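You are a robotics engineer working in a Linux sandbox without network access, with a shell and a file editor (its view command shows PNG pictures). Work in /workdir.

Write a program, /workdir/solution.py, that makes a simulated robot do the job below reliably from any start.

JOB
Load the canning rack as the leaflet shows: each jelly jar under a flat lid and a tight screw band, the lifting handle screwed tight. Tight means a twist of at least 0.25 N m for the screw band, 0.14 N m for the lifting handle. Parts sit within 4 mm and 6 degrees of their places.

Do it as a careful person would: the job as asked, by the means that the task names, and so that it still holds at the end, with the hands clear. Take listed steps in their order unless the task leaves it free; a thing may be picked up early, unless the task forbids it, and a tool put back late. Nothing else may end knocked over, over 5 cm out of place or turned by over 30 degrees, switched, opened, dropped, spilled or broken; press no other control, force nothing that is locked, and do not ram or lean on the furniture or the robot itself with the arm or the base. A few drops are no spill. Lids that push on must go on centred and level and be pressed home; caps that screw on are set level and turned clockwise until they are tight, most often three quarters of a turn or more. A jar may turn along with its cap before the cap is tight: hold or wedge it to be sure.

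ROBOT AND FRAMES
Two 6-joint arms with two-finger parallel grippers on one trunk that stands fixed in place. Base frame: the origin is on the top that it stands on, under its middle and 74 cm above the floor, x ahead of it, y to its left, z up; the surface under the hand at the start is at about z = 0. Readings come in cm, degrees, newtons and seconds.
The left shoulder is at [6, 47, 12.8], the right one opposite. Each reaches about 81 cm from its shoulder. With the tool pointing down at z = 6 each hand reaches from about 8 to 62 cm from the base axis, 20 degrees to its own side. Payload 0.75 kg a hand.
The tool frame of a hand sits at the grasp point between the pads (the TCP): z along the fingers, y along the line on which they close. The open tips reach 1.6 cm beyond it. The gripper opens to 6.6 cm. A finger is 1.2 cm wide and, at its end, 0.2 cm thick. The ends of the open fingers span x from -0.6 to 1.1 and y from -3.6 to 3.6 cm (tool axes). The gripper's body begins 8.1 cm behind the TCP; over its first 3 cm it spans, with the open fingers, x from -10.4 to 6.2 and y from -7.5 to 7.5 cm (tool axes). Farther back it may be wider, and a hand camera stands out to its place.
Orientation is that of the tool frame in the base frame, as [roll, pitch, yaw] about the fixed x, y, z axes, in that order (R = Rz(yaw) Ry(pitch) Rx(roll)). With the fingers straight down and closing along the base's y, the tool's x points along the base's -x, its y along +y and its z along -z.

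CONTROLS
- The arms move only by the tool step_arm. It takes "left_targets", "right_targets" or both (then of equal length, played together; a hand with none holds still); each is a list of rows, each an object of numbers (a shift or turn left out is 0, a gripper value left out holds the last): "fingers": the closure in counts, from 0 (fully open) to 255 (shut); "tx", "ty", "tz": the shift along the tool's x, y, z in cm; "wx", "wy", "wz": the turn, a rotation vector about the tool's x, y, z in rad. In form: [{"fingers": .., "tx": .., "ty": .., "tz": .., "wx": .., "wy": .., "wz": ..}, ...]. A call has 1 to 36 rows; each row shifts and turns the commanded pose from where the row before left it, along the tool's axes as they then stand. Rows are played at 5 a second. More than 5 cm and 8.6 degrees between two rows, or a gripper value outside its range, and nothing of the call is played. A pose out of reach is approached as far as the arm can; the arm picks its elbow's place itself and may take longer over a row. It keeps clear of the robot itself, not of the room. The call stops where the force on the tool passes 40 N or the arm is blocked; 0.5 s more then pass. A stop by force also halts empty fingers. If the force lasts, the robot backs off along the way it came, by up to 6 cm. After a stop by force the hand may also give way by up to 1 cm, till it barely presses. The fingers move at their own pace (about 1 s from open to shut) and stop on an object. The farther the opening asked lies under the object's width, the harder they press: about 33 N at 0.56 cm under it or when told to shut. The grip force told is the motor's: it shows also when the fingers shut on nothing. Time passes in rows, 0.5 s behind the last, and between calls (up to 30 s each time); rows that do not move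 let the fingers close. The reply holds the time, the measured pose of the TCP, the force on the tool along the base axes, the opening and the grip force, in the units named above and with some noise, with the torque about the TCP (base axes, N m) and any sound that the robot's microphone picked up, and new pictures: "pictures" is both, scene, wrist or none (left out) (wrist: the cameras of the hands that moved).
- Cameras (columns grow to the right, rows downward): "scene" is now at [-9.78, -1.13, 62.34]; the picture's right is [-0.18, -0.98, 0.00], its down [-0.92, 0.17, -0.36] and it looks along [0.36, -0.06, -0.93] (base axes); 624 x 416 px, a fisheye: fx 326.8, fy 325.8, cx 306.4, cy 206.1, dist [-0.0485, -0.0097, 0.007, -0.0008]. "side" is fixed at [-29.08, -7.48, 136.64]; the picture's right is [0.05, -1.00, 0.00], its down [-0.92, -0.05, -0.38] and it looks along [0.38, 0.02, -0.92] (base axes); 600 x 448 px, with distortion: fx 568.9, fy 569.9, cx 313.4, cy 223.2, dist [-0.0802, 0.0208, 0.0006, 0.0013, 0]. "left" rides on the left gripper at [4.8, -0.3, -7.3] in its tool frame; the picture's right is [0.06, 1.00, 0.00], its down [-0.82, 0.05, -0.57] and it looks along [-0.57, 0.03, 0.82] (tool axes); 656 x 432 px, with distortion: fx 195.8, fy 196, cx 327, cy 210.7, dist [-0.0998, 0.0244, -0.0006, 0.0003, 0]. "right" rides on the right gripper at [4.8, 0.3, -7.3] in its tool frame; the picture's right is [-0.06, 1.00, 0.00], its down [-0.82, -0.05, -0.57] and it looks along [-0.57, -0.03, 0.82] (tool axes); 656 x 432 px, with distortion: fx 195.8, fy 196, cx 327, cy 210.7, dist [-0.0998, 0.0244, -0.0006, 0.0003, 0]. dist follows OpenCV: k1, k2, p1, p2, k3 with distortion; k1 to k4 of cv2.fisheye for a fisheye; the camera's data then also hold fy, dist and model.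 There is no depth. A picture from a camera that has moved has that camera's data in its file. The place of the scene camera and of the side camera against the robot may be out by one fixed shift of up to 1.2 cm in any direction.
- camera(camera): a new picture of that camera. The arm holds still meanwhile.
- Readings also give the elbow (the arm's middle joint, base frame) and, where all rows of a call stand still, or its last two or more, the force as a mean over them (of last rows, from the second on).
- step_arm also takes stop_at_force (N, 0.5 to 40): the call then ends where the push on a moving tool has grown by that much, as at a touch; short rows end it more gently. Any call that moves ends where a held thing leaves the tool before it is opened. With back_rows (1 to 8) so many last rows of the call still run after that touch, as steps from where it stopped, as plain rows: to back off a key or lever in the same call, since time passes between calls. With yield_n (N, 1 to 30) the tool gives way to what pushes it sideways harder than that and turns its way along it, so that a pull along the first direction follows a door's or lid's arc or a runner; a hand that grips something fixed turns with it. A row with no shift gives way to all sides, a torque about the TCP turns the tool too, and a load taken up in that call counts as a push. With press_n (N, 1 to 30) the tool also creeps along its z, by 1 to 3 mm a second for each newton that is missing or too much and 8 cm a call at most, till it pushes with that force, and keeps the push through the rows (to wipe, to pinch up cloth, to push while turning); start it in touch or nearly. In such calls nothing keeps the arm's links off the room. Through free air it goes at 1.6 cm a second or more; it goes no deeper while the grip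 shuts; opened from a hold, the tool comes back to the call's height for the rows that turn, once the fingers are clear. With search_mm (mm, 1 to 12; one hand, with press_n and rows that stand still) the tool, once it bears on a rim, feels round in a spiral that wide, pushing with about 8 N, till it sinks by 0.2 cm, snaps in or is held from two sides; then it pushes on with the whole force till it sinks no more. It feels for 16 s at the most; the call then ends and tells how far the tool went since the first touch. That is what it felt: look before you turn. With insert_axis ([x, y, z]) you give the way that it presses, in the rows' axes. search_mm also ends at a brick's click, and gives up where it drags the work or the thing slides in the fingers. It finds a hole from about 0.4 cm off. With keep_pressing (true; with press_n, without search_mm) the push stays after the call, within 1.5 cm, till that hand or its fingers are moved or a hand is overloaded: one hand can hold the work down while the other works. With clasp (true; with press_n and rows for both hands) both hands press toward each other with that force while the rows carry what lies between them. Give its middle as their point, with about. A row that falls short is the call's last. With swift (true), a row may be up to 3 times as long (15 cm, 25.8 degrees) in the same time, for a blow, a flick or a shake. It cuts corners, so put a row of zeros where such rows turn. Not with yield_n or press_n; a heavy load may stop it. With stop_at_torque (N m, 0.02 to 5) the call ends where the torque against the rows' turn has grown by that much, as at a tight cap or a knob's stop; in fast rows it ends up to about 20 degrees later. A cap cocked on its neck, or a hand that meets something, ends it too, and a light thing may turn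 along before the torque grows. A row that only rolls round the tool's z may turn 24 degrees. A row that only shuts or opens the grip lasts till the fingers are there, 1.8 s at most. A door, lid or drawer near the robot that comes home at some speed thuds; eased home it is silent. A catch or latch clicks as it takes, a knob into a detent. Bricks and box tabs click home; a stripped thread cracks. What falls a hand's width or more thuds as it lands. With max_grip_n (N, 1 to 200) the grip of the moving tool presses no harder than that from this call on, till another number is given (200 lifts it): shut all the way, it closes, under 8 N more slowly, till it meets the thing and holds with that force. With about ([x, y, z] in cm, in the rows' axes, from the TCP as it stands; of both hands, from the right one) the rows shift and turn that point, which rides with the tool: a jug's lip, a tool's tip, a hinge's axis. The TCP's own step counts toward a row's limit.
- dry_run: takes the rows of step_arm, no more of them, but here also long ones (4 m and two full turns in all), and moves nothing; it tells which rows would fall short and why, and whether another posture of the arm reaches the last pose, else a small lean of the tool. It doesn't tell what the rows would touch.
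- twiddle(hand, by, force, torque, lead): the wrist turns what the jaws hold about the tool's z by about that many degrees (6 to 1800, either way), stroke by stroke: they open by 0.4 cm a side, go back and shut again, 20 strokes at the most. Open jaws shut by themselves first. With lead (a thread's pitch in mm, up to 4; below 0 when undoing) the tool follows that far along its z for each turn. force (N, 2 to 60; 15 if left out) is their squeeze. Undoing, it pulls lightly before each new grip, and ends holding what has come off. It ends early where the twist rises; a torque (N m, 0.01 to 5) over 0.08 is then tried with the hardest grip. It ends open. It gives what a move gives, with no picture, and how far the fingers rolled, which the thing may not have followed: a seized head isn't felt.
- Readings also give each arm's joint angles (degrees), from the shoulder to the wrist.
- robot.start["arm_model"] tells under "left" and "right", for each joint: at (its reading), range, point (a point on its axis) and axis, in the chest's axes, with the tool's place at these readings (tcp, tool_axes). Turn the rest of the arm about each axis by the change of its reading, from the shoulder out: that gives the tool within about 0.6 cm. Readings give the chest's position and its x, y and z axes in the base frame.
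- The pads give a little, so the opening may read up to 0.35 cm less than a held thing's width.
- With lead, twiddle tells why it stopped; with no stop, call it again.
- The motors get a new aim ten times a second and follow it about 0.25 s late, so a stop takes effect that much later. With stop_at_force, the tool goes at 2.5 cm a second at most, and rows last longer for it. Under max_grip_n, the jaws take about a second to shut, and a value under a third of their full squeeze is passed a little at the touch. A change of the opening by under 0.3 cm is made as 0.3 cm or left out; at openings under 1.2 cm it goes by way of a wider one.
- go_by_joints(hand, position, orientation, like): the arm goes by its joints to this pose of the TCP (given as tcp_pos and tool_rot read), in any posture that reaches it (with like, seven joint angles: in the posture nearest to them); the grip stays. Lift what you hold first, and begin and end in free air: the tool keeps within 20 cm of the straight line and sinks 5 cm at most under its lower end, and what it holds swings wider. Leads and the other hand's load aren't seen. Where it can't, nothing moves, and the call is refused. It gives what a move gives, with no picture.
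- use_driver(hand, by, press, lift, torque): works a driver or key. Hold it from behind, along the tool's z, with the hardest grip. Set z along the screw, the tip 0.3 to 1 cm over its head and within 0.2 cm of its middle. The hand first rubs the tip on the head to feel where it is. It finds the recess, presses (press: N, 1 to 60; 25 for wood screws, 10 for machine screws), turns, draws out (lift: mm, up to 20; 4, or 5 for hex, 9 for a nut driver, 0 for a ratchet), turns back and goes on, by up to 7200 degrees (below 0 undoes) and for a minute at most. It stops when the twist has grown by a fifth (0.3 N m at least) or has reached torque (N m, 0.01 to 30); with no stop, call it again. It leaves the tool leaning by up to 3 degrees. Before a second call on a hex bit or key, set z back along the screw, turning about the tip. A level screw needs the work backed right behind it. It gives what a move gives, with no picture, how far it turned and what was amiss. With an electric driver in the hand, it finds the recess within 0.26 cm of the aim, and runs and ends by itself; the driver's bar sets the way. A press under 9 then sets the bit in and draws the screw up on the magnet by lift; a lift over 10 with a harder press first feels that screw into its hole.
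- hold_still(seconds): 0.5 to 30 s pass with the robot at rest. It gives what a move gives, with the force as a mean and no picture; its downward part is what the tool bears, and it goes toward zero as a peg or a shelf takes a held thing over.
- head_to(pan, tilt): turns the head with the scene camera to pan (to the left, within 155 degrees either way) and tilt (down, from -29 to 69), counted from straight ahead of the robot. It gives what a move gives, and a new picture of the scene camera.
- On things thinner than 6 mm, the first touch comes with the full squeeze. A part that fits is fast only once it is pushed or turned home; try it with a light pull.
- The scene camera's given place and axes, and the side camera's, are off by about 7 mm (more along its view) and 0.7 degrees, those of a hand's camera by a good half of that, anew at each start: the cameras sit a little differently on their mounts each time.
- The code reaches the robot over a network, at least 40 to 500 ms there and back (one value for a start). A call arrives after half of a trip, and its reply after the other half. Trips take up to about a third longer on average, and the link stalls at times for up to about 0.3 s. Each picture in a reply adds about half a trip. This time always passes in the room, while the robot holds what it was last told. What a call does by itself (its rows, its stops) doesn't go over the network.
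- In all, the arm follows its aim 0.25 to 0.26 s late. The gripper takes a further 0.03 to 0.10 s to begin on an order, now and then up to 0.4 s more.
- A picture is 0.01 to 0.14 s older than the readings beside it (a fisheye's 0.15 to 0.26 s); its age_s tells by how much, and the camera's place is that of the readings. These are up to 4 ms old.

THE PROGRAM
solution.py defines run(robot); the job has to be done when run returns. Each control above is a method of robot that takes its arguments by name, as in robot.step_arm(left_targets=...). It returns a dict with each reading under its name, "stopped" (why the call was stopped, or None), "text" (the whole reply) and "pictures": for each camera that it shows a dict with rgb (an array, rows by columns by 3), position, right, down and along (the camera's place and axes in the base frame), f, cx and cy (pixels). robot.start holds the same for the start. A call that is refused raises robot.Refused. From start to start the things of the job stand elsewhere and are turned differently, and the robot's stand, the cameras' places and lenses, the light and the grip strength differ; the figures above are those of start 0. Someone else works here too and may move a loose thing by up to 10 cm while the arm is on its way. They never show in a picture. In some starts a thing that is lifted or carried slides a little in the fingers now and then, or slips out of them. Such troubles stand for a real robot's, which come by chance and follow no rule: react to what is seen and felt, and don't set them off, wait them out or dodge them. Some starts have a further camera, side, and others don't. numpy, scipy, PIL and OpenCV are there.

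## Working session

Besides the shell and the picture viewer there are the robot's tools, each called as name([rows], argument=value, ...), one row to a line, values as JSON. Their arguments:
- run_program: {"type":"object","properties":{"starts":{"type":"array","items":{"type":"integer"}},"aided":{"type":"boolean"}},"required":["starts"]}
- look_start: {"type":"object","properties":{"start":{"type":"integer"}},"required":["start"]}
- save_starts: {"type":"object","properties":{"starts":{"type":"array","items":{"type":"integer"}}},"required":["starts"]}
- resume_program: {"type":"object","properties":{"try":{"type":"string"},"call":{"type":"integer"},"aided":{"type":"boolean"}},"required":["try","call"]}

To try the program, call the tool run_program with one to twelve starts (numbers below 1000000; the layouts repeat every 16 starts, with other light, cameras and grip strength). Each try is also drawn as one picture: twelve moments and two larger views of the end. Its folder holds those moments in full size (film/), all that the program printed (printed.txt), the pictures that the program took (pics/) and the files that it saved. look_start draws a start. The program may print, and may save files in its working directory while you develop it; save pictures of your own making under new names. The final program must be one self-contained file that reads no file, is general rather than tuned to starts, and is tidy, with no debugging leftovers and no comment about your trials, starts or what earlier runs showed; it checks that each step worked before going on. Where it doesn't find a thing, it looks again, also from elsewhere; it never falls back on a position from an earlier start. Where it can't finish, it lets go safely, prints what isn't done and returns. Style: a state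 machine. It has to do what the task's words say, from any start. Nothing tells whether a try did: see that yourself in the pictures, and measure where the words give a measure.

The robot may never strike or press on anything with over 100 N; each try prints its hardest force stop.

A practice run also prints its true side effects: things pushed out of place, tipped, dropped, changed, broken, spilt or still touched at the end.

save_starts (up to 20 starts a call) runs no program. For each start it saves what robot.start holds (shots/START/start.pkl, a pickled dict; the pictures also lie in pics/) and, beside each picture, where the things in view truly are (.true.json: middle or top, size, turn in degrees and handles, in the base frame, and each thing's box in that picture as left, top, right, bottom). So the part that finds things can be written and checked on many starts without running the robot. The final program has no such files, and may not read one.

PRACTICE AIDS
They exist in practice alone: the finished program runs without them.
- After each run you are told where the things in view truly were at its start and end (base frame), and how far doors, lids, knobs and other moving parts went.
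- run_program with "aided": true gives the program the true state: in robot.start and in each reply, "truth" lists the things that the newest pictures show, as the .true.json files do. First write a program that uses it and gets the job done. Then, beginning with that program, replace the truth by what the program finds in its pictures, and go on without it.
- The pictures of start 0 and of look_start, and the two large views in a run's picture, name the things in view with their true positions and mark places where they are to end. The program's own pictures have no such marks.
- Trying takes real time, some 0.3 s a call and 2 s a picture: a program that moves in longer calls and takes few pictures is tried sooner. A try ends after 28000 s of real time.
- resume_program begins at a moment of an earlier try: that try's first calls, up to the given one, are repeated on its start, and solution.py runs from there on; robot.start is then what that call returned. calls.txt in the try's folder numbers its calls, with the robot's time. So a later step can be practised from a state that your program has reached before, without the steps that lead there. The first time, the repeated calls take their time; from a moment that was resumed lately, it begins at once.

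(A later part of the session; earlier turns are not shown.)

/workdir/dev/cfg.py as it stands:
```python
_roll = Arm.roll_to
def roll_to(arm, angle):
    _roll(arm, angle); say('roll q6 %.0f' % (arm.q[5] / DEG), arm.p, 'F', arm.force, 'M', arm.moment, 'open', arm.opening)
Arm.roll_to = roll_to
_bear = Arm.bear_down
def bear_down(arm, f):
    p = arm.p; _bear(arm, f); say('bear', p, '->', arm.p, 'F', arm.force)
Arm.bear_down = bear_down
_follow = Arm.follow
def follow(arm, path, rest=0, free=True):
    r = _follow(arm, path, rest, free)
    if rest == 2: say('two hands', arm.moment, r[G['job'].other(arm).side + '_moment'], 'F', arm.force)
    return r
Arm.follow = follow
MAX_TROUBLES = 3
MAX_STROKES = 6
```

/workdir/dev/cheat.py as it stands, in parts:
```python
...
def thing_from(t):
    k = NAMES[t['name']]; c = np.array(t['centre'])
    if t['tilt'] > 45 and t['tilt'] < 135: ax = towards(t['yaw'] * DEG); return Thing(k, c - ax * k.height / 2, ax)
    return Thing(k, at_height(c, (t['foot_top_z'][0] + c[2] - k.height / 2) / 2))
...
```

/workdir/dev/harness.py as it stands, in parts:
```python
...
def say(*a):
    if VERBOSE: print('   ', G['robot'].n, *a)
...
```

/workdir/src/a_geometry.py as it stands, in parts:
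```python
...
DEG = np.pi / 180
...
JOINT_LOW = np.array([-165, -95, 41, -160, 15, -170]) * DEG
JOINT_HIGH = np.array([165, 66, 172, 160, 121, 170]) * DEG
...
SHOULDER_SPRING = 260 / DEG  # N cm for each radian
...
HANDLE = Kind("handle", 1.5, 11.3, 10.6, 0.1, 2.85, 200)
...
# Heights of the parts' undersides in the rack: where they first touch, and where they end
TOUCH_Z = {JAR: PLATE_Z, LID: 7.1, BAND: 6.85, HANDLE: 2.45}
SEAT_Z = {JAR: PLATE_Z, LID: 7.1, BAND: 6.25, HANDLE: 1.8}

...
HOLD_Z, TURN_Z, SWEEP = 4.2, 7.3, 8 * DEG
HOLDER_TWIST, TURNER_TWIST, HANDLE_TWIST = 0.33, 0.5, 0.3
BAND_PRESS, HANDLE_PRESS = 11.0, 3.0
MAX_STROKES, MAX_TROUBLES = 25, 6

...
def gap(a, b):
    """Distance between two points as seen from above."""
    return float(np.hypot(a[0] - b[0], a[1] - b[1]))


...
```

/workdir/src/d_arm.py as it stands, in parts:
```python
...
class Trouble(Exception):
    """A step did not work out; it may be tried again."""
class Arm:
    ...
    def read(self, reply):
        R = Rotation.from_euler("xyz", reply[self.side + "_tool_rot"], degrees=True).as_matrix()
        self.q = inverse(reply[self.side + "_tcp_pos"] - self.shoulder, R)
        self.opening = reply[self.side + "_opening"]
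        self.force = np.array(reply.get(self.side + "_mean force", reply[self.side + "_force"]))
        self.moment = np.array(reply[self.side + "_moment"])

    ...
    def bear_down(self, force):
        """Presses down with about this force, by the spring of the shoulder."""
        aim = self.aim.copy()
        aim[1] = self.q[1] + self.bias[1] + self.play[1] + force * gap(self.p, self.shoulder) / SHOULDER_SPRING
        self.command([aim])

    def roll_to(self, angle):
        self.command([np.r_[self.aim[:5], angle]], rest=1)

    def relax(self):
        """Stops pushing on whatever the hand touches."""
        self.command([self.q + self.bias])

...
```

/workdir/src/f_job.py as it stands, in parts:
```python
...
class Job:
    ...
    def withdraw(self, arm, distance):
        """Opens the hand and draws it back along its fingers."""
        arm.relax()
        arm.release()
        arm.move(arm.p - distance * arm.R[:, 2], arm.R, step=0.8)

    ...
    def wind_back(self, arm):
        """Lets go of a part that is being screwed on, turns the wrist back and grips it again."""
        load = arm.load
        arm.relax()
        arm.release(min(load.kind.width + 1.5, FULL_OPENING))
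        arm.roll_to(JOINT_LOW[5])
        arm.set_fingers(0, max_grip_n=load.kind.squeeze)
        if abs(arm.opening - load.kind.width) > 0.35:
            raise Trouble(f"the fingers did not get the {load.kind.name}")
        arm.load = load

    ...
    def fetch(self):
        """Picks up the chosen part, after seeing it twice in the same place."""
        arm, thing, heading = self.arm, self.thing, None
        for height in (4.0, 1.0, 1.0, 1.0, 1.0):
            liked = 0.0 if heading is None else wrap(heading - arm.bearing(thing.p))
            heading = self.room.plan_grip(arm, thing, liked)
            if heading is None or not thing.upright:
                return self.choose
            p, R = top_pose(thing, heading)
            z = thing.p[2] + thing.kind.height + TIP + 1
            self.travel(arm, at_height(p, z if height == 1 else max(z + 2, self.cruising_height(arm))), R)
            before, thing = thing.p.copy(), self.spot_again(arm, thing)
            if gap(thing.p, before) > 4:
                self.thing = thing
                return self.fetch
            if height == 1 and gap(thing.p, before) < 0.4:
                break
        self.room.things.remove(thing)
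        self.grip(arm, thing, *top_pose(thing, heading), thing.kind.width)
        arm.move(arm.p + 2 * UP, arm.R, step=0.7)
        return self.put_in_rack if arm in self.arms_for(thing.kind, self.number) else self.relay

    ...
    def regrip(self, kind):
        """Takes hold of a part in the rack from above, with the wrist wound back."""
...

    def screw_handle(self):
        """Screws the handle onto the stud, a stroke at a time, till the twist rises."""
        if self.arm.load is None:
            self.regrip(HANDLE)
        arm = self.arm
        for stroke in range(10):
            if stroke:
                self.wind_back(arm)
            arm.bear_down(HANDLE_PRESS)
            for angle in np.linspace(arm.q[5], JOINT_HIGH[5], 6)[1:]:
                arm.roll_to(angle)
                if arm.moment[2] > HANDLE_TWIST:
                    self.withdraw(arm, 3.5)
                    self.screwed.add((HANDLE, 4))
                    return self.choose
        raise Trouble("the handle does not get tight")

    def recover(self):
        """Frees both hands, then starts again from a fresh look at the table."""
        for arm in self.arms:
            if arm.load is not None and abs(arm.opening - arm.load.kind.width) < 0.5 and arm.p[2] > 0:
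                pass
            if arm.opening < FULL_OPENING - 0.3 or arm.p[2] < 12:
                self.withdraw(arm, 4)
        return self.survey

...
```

```bash
cd /workdir; cut -c1-200 runs/017_start0/printed.txt | head -110; ls runs/017_start0 runs/017_start0/film
```

```text
201 t=0 stand_handle right lid 1
    204 truth lifting handle [12.0, 5.2, 1.5] yaw -96.0 tilt 90 expected [12.   5.2  1.5]
    206 truth lifting handle [12.0, 5.2, 1.5] yaw -96.0 tilt 90 expected [12.   5.2  1.5]
    207 settle left [12.15  2.16  5.96] from [-0.25  1.06  0.39] to [-0.11 -0.    0.02] tilt 0.3 calls 1
    215 creep 0.029232762704172962 [11.95  3.53  2.16] miss [-0.07 -0.03  0.02] F [  3.6 -18.6  -4.1]
    216 grip left 0.89 33.4 moved [-0.04 -0.03  0.03] M [-0.04  0.09  0.  ]
    228 settle left [27.77 28.67  8.37] from [-0.17 -0.31  0.06] to [-0.06 -0.02  0.11] tilt 0.3 calls 8
    237 creep 0.4360767853871637 [27.77 28.67  6.67] miss [ 0.04 -0.12  0.44] F [-9.   2.9 15.6]
242 t=355 fetch left handle 4
    244 truth lifting handle [28.2, 27.7, 5.7] yaw 117.0 tilt 0 expected [28.2  27.7   5.68]
    246 truth lifting handle [28.2, 27.7, 5.7] yaw 117.0 tilt 0 expected [28.2  27.7   5.68]
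    246 settle left [28.28 27.63 13.92] from [-0.01 -0.07  0.  ] to [-0.01 -0.07  0.  ] tilt 0.5 calls 0
    253 creep -0.054710923609588846 [28.28 27.63 10.62] miss [-0.05  0.06 -0.05] F [ 2.  -0.2  6. ]
    254 grip left 2.89 33.6 moved [-0.02  0.   -0.09] M [0.25 0.29 0.05]
255 t=371 put_in_rack left handle 4
    259 rack True [28.86 -0.08] 0.6
    259 held off [ 0.1  -0.07 -0.01] tilt 1 vs 0.7
    261 held off [ 0.16 -0.06  0.01] tilt 1 vs 0.6
    267 settle left [28.86 -0.08 14.35] from [-0.14 -0.04 -0.02] to [ 0.06 -0.01 -0.16] tilt 0.4 calls 5
    270 creep 0.07523151259680101 [28.86 -0.08 12.8 ] miss [0.02 0.01 0.08] F [  8.8 -19.8   6.3]
270 t=395 screw_handle left handle 4
    271 bear [28.88 -0.07 12.88] -> [28.87 -0.08 12.87] F [-9.9 16.9  5.1]
    272 roll q6 -101 [28.98 -0.1  12.84] F [-7.5 14.7  3.3] M [-0.33 -0.04  0.  ] open 2.89
    273 roll q6 -33 [28.96 -0.24 12.83] F [-5.6 11.8  4.7] M [-0.35  0.05  0.07] open 2.89
    274 roll q6 34 [28.88 -0.26 12.82] F [-4.6  9.2  3.5] M [-0.41  0.03  0.04] open 2.89
    275 roll q6 102 [28.81 -0.19 12.78] F [-6.6 12.4  4.7] M [-0.49 -0.17  0.07] open 2.89
    276 roll q6 170 [28.89 -0.16 12.76] F [-2.1  1.3 10. ] M [-0.32 -0.06  0.08] open 2.89
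    279 roll q6 -170 [28.91 -0.2  13.05] F [-0.3  0.8 -1.4] M [ 0.05 -0.04 -0.02] open 4.37
    280 grip left 2.89 33.1 moved [ 0.01 -0.04  0.01] M [ 0.12 -0.11  0.  ]
    281 bear [28.92 -0.24 13.05] -> [28.91 -0.25 13.04] F [-4.3  6.4  9.3]
    282 roll q6 -102 [28.86 -0.24 13.02] F [-2.6  4.7 10.8] M [-0.18 -0.24  0.05] open 2.89
    283 roll q6 -34 [28.88 -0.2  12.98] F [-8.  16.9  3.9] M [-0.3  -0.05  0.08] open 2.89
    284 roll q6 34 [28.99 -0.19 12.98] F [-8.  16.3  5.8] M [-0.1  -0.1   0.03] open 2.89
    285 roll q6 102 [29.04 -0.24 12.95] F [-6.9 14.8  2.7] M [-0.17 -0.15  0.07] open 2.89
    286 roll q6 170 [28.99 -0.3  12.93] F [-5.8  8.6  5.1] M [-0.28 -0.09  0.07] open 2.89
    289 roll q6 -170 [29.09 -0.42 13.03] F [ 2.3 -5.1  1.3] M [ 0.02  0.13 -0.04] open 4.37
    290 grip left 2.89 33.1 moved [-0.08 -0.    0.  ] M [-0.19 -0.18 -0.01]
    291 bear [29.01 -0.42 13.03] -> [29.   -0.43 13.03] F [-9.2 17.7  2.7]
    292 roll q6 -102 [28.85 -0.42 13.  ] F [  3.3 -10.2  17. ] M [0.21 0.15 0.09] open 2.89
    293 roll q6 -34 [28.96 -0.35 12.98] F [-4.8  8.1  7.9] M [-0.31  0.22  0.06] open 2.89
    294 roll q6 34 [29.16 -0.28 12.97] F [-6.3 15.2  2.7] M [-0.15  0.07  0.05] open 2.89
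    295 roll q6 102 [29.31 -0.43 12.93] F [ 4.2 -8.4 14.5] M [0.52 0.26 0.06] open 2.89
    296 roll q6 170 [29.19 -0.58 12.92] F [-2.8  7.5  2.5] M [-0.46  0.06  0.07] open 2.89
    299 roll q6 -170 [29.28 -0.58 13.07] F [-5.4 11.2 -4.9] M [-0.24 -0.03 -0.01] open 4.37
    300 grip left 2.89 33.2 moved [-0.13 -0.02  0.01] M [-0.34 -0.4  -0.01]
    301 bear [29.15 -0.61 13.08] -> [29.16 -0.63 13.07] F [-10.6  21.1   3.1]
    302 roll q6 -102 [29.04 -0.65 13.03] F [-6.   9.4  7.2] M [-0.14  0.02  0.08] open 2.89
    303 roll q6 -34 [29.14 -0.52 12.99] F [-7.3 15.9  5. ] M [-0.34  0.07  0.04] open 2.89
    304 roll q6 34 [29.4  -0.5  12.98] F [-1.9  4.7  9.6] M [0.36 0.39 0.07] open 2.89
    305 roll q6 102 [29.56 -0.65 12.98] F [-1.1  5.6  5.2] M [-0.01  0.06  0.08] open 2.89
    306 roll q6 170 [29.44 -0.83 12.93] F [-5.3 13.4  0.9] M [-0.41  0.06  0.03] open 2.89
    309 roll q6 -170 [29.53 -0.95 13.07] F [ 3.  -6.4  1.1] M [-0.1   0.02 -0.03] open 4.4
    310 grip left 2.89 33.2 moved [-0.12 -0.02 -0.03] M [-0.09 -0.12  0.02]
    311 bear [29.41 -0.97 13.04] -> [29.4  -0.97 13.03] F [-8.7 17.5  3.8]
    312 roll q6 -103 [29.11 -0.9  13.01] F [-13.4  25.    3.4] M [-0.3   0.    0.18] open 2.89
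    313 roll q6 -35 [29.44 -0.85 12.92] F [-6.2 13.3  7.5] M [ 0.   -0.2   0.26] open 2.44
      ! 314 stopped in row 3 (left hand): the held thing left the tool; the commanded pose is now the measured one {'stopped in row 3 (left hand)': 'the held thing left the tool; the commanded pose is
screw_handle: the left hand was stopped: stopped in row 3 (left hand): the held thing left the tool; the commanded pose is now the measured one
314 t=463 recover left handle 4
317 t=467 survey left handle 4
319 t=472 calibrate left handle 4
    321 rack True [30.72 -2.87] -7.8
    323 rack True [30.73 -2.87] -7.9
    326 rack True [30.73 -2.88] -7.9
    329 rack True [30.73 -2.88] -7.9
    333 rack True [30.72 -2.89] -7.9
    335 rack True [30.74 -2.89] -7.9
    338 rack True [30.73 -2.89] -7.9
    341 rack False [30.73 -2.89] -7.9
    344 rack True [30.73 -2.89] -7.9
344 t=528 screw_handle left handle 4
    347 rack True [30.72 -2.84] -7.9
    347 truth lifting handle [30.7, -2.9, 7.7] yaw -110.0 tilt 0 expected [30.72 -2.84  8.1 ]
    349 settle right [30.63 -2.97 15.6 ] from [-0.03  0.15  0.  ] to [ 0.03  0.08 -0.38] tilt 0.4 calls 1
    354 creep -0.23379044994476494 [30.63 -2.97 12.62] miss [ 0.02 -0.14 -0.23] F [ 7.7 14.6  1.6]
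    355 grip right 2.89 33.1 moved [-0.05  0.07  0.04] M [-0.42  0.32  0.  ]
    356 bear [30.6  -3.04 12.43] -> [30.6  -3.03 12.43] F [ 5.4 10.1 15.3]
    357 roll q6 -102 [30.63 -3.03 12.39] F [ -6.9 -11.2   0.9] M [ 0.32 -0.22  0.51] open 2.89
360 t=558 extra right handle 4
    362 rack True [30.86 -3.07] 29.5
    362 truth lifting handle [30.9, -3.1, 7.7] yaw -163.0 tilt 0 expected [30.88 -3.13  7.67]
END calls 362 time 561.9 troubles 1
runs/017_start0:
calls.txt
film
film.png
log.pkl
pics
printed.txt
solution.py
state_201.pkl
state_242.pkl
state_255.pkl
state_270.pkl
state_314.pkl
state_317.pkl
state_319.pkl
state_344.pkl
state_360.pkl

runs/017_start0/film:
00_0s.png
01_27s.png
02_50s.png
03_89s.png
04_110s.png
05_139s.png
06_177s.png
07_221s.png
08_273s.png
09_380s.png
10_472s.png
11_562s.png
```

View /workdir/runs/017_start0/film.png

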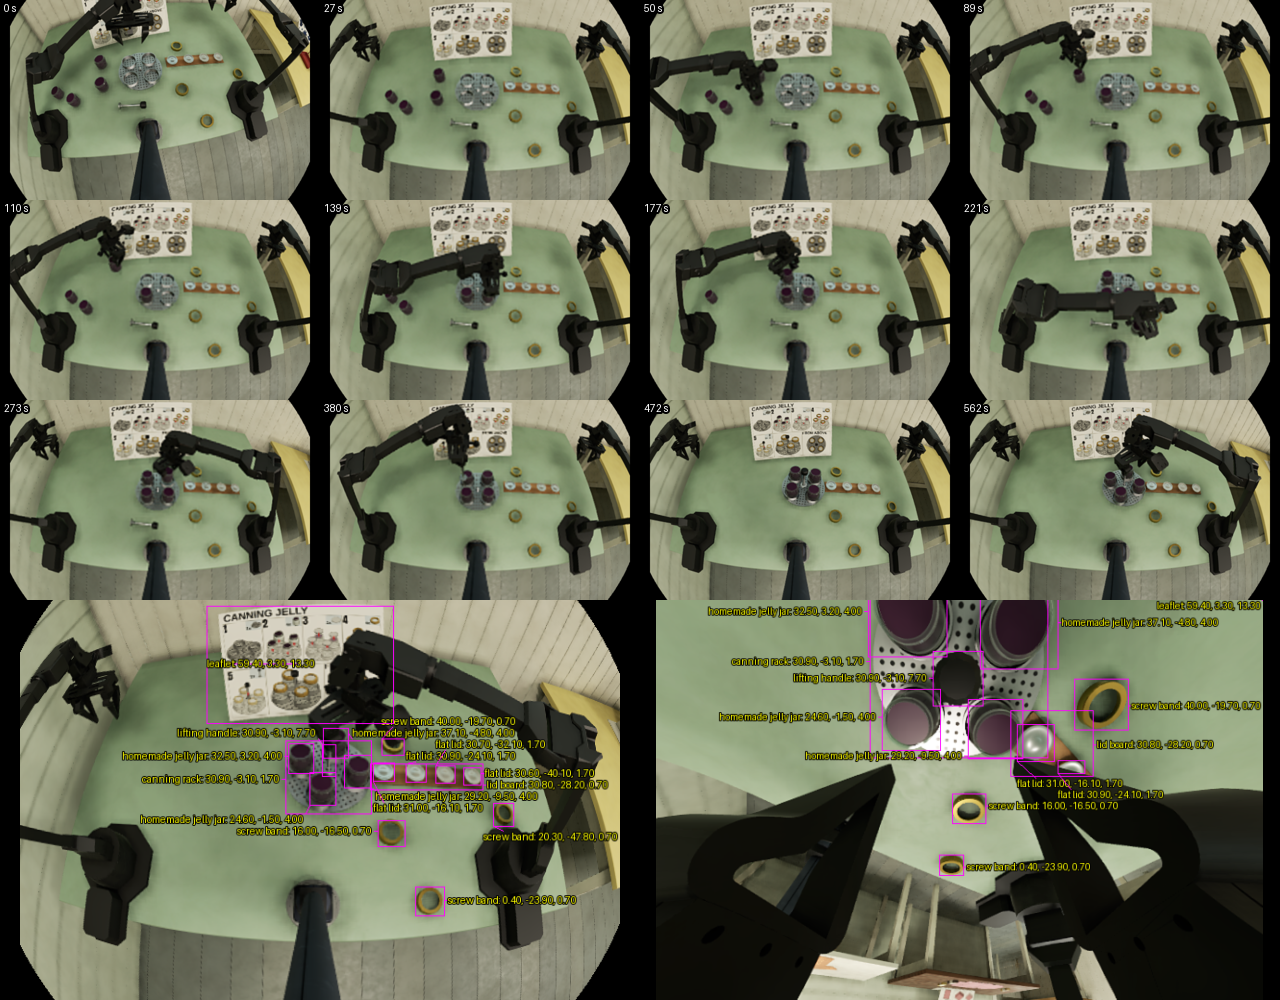

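```bash
cd /workdir
python3 - <<'E'
def sub(path, old, new):
    s = open(path).read(); assert s.count(old) == 1, (path, old, s.count(old)); open(path, 'w').write(s.replace(old, new))
J='src/f_job.py'; A='src/d_arm.py'; G='src/a_geometry.py'
sub(A, '''        aim[1] = self.q[1] + self.bias[1] + self.play[1] + force * gap(self.p, self.shoulder) / SHOULDER_SPRING
''', '''        aim[1] = self.q[1] + self.bias[1]
        aim[1] += self.play[1] + force * gap(self.p, self.shoulder) / SHOULDER_SPRING if force else 0.3 * self.play[1]
''')
sub(J, '''        """Lets go of a part that is being screwed on, turns the wrist back and grips it again."""
        load = arm.load
        arm.relax()
''', '''        """Grips a part that is being screwed on anew, crosswise to the last grip so as to centre it."""
        load = arm.load
        arm.bear_down(0)
''')
sub(J, "        arm.roll_to(JOINT_LOW[5])\n", "        arm.roll_to(arm.aim[5] - 270 * DEG)\n")
s = open(J).read(); i = s.index("    def screw_handle(self"); j = s.index("    def recover(")
s = s[:i] + '''    def screw_handle(self):
        """Screws the handle onto the stud till the twist rises, pressing so that the rack does not turn along."""
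        if self.arm.load is None:
            self.regrip(HANDLE)
        arm, stiff = self.arm, 0
        arm.bear_down(HANDLE_PRESS)
        for _ in range(MAX_HANDLE_STEPS):
            if arm.aim[5] > JOINT_HIGH[5] - 5 * DEG:
                self.wind_back(arm)
                arm.bear_down(HANDLE_PRESS)
            arm.roll_to(min(arm.aim[5] + (8 if stiff else 18) * DEG, JOINT_HIGH[5]))
            if arm.moment[2] > HANDLE_TWIST:
                self.withdraw(arm, 3.5)
                self.screwed.add((HANDLE, 4))
                return self.choose
            stiff = stiff + 1 if arm.moment[2] > 0.6 * HANDLE_TWIST else 0
            if stiff > 5:
                break
            if stiff:
                arm.bear_down(HANDLE_PRESS + stiff)
        raise Trouble("the handle does not get tight")

''' + s[j:]
open(J,'w').write(s)
sub(G, "0.33, 0.5, 0.3", "0.33, 0.5, 0.27")
sub(G, "11.0, 3.0", "11.0, 9.0")
sub(G, "MAX_STROKES, MAX_TROUBLES = 25, 6", "MAX_STROKES, MAX_HANDLE_STEPS, MAX_TROUBLES = 25, 160, 6")
sub(G, "HANDLE: 2.45}", "HANDLE: 2.5}")
sub(G, "HANDLE: 1.8}", "HANDLE: 2.0}")
sub(J, '''            if heading is None or not thing.upright:
                return self.choose
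''', '''            if heading is None or not thing.upright:
                raise Trouble(f"the {thing.kind.name} cannot be gripped where it is")
''')
sub('dev/cheat.py', "    if t['tilt'] > 45", "    if t['tilt'] > 20 and k is not HANDLE: say('TILTED', t['name'], t['centre'], t['tilt'])\n    if t['tilt'] > 45")
E
sed -i 's/MAX_TROUBLES = 3/MAX_TROUBLES = 4/' dev/cfg.py; ./build.sh dev/harness.py dev/cheat.py dev/cfg.py
```

```text
1546 solution.py
```

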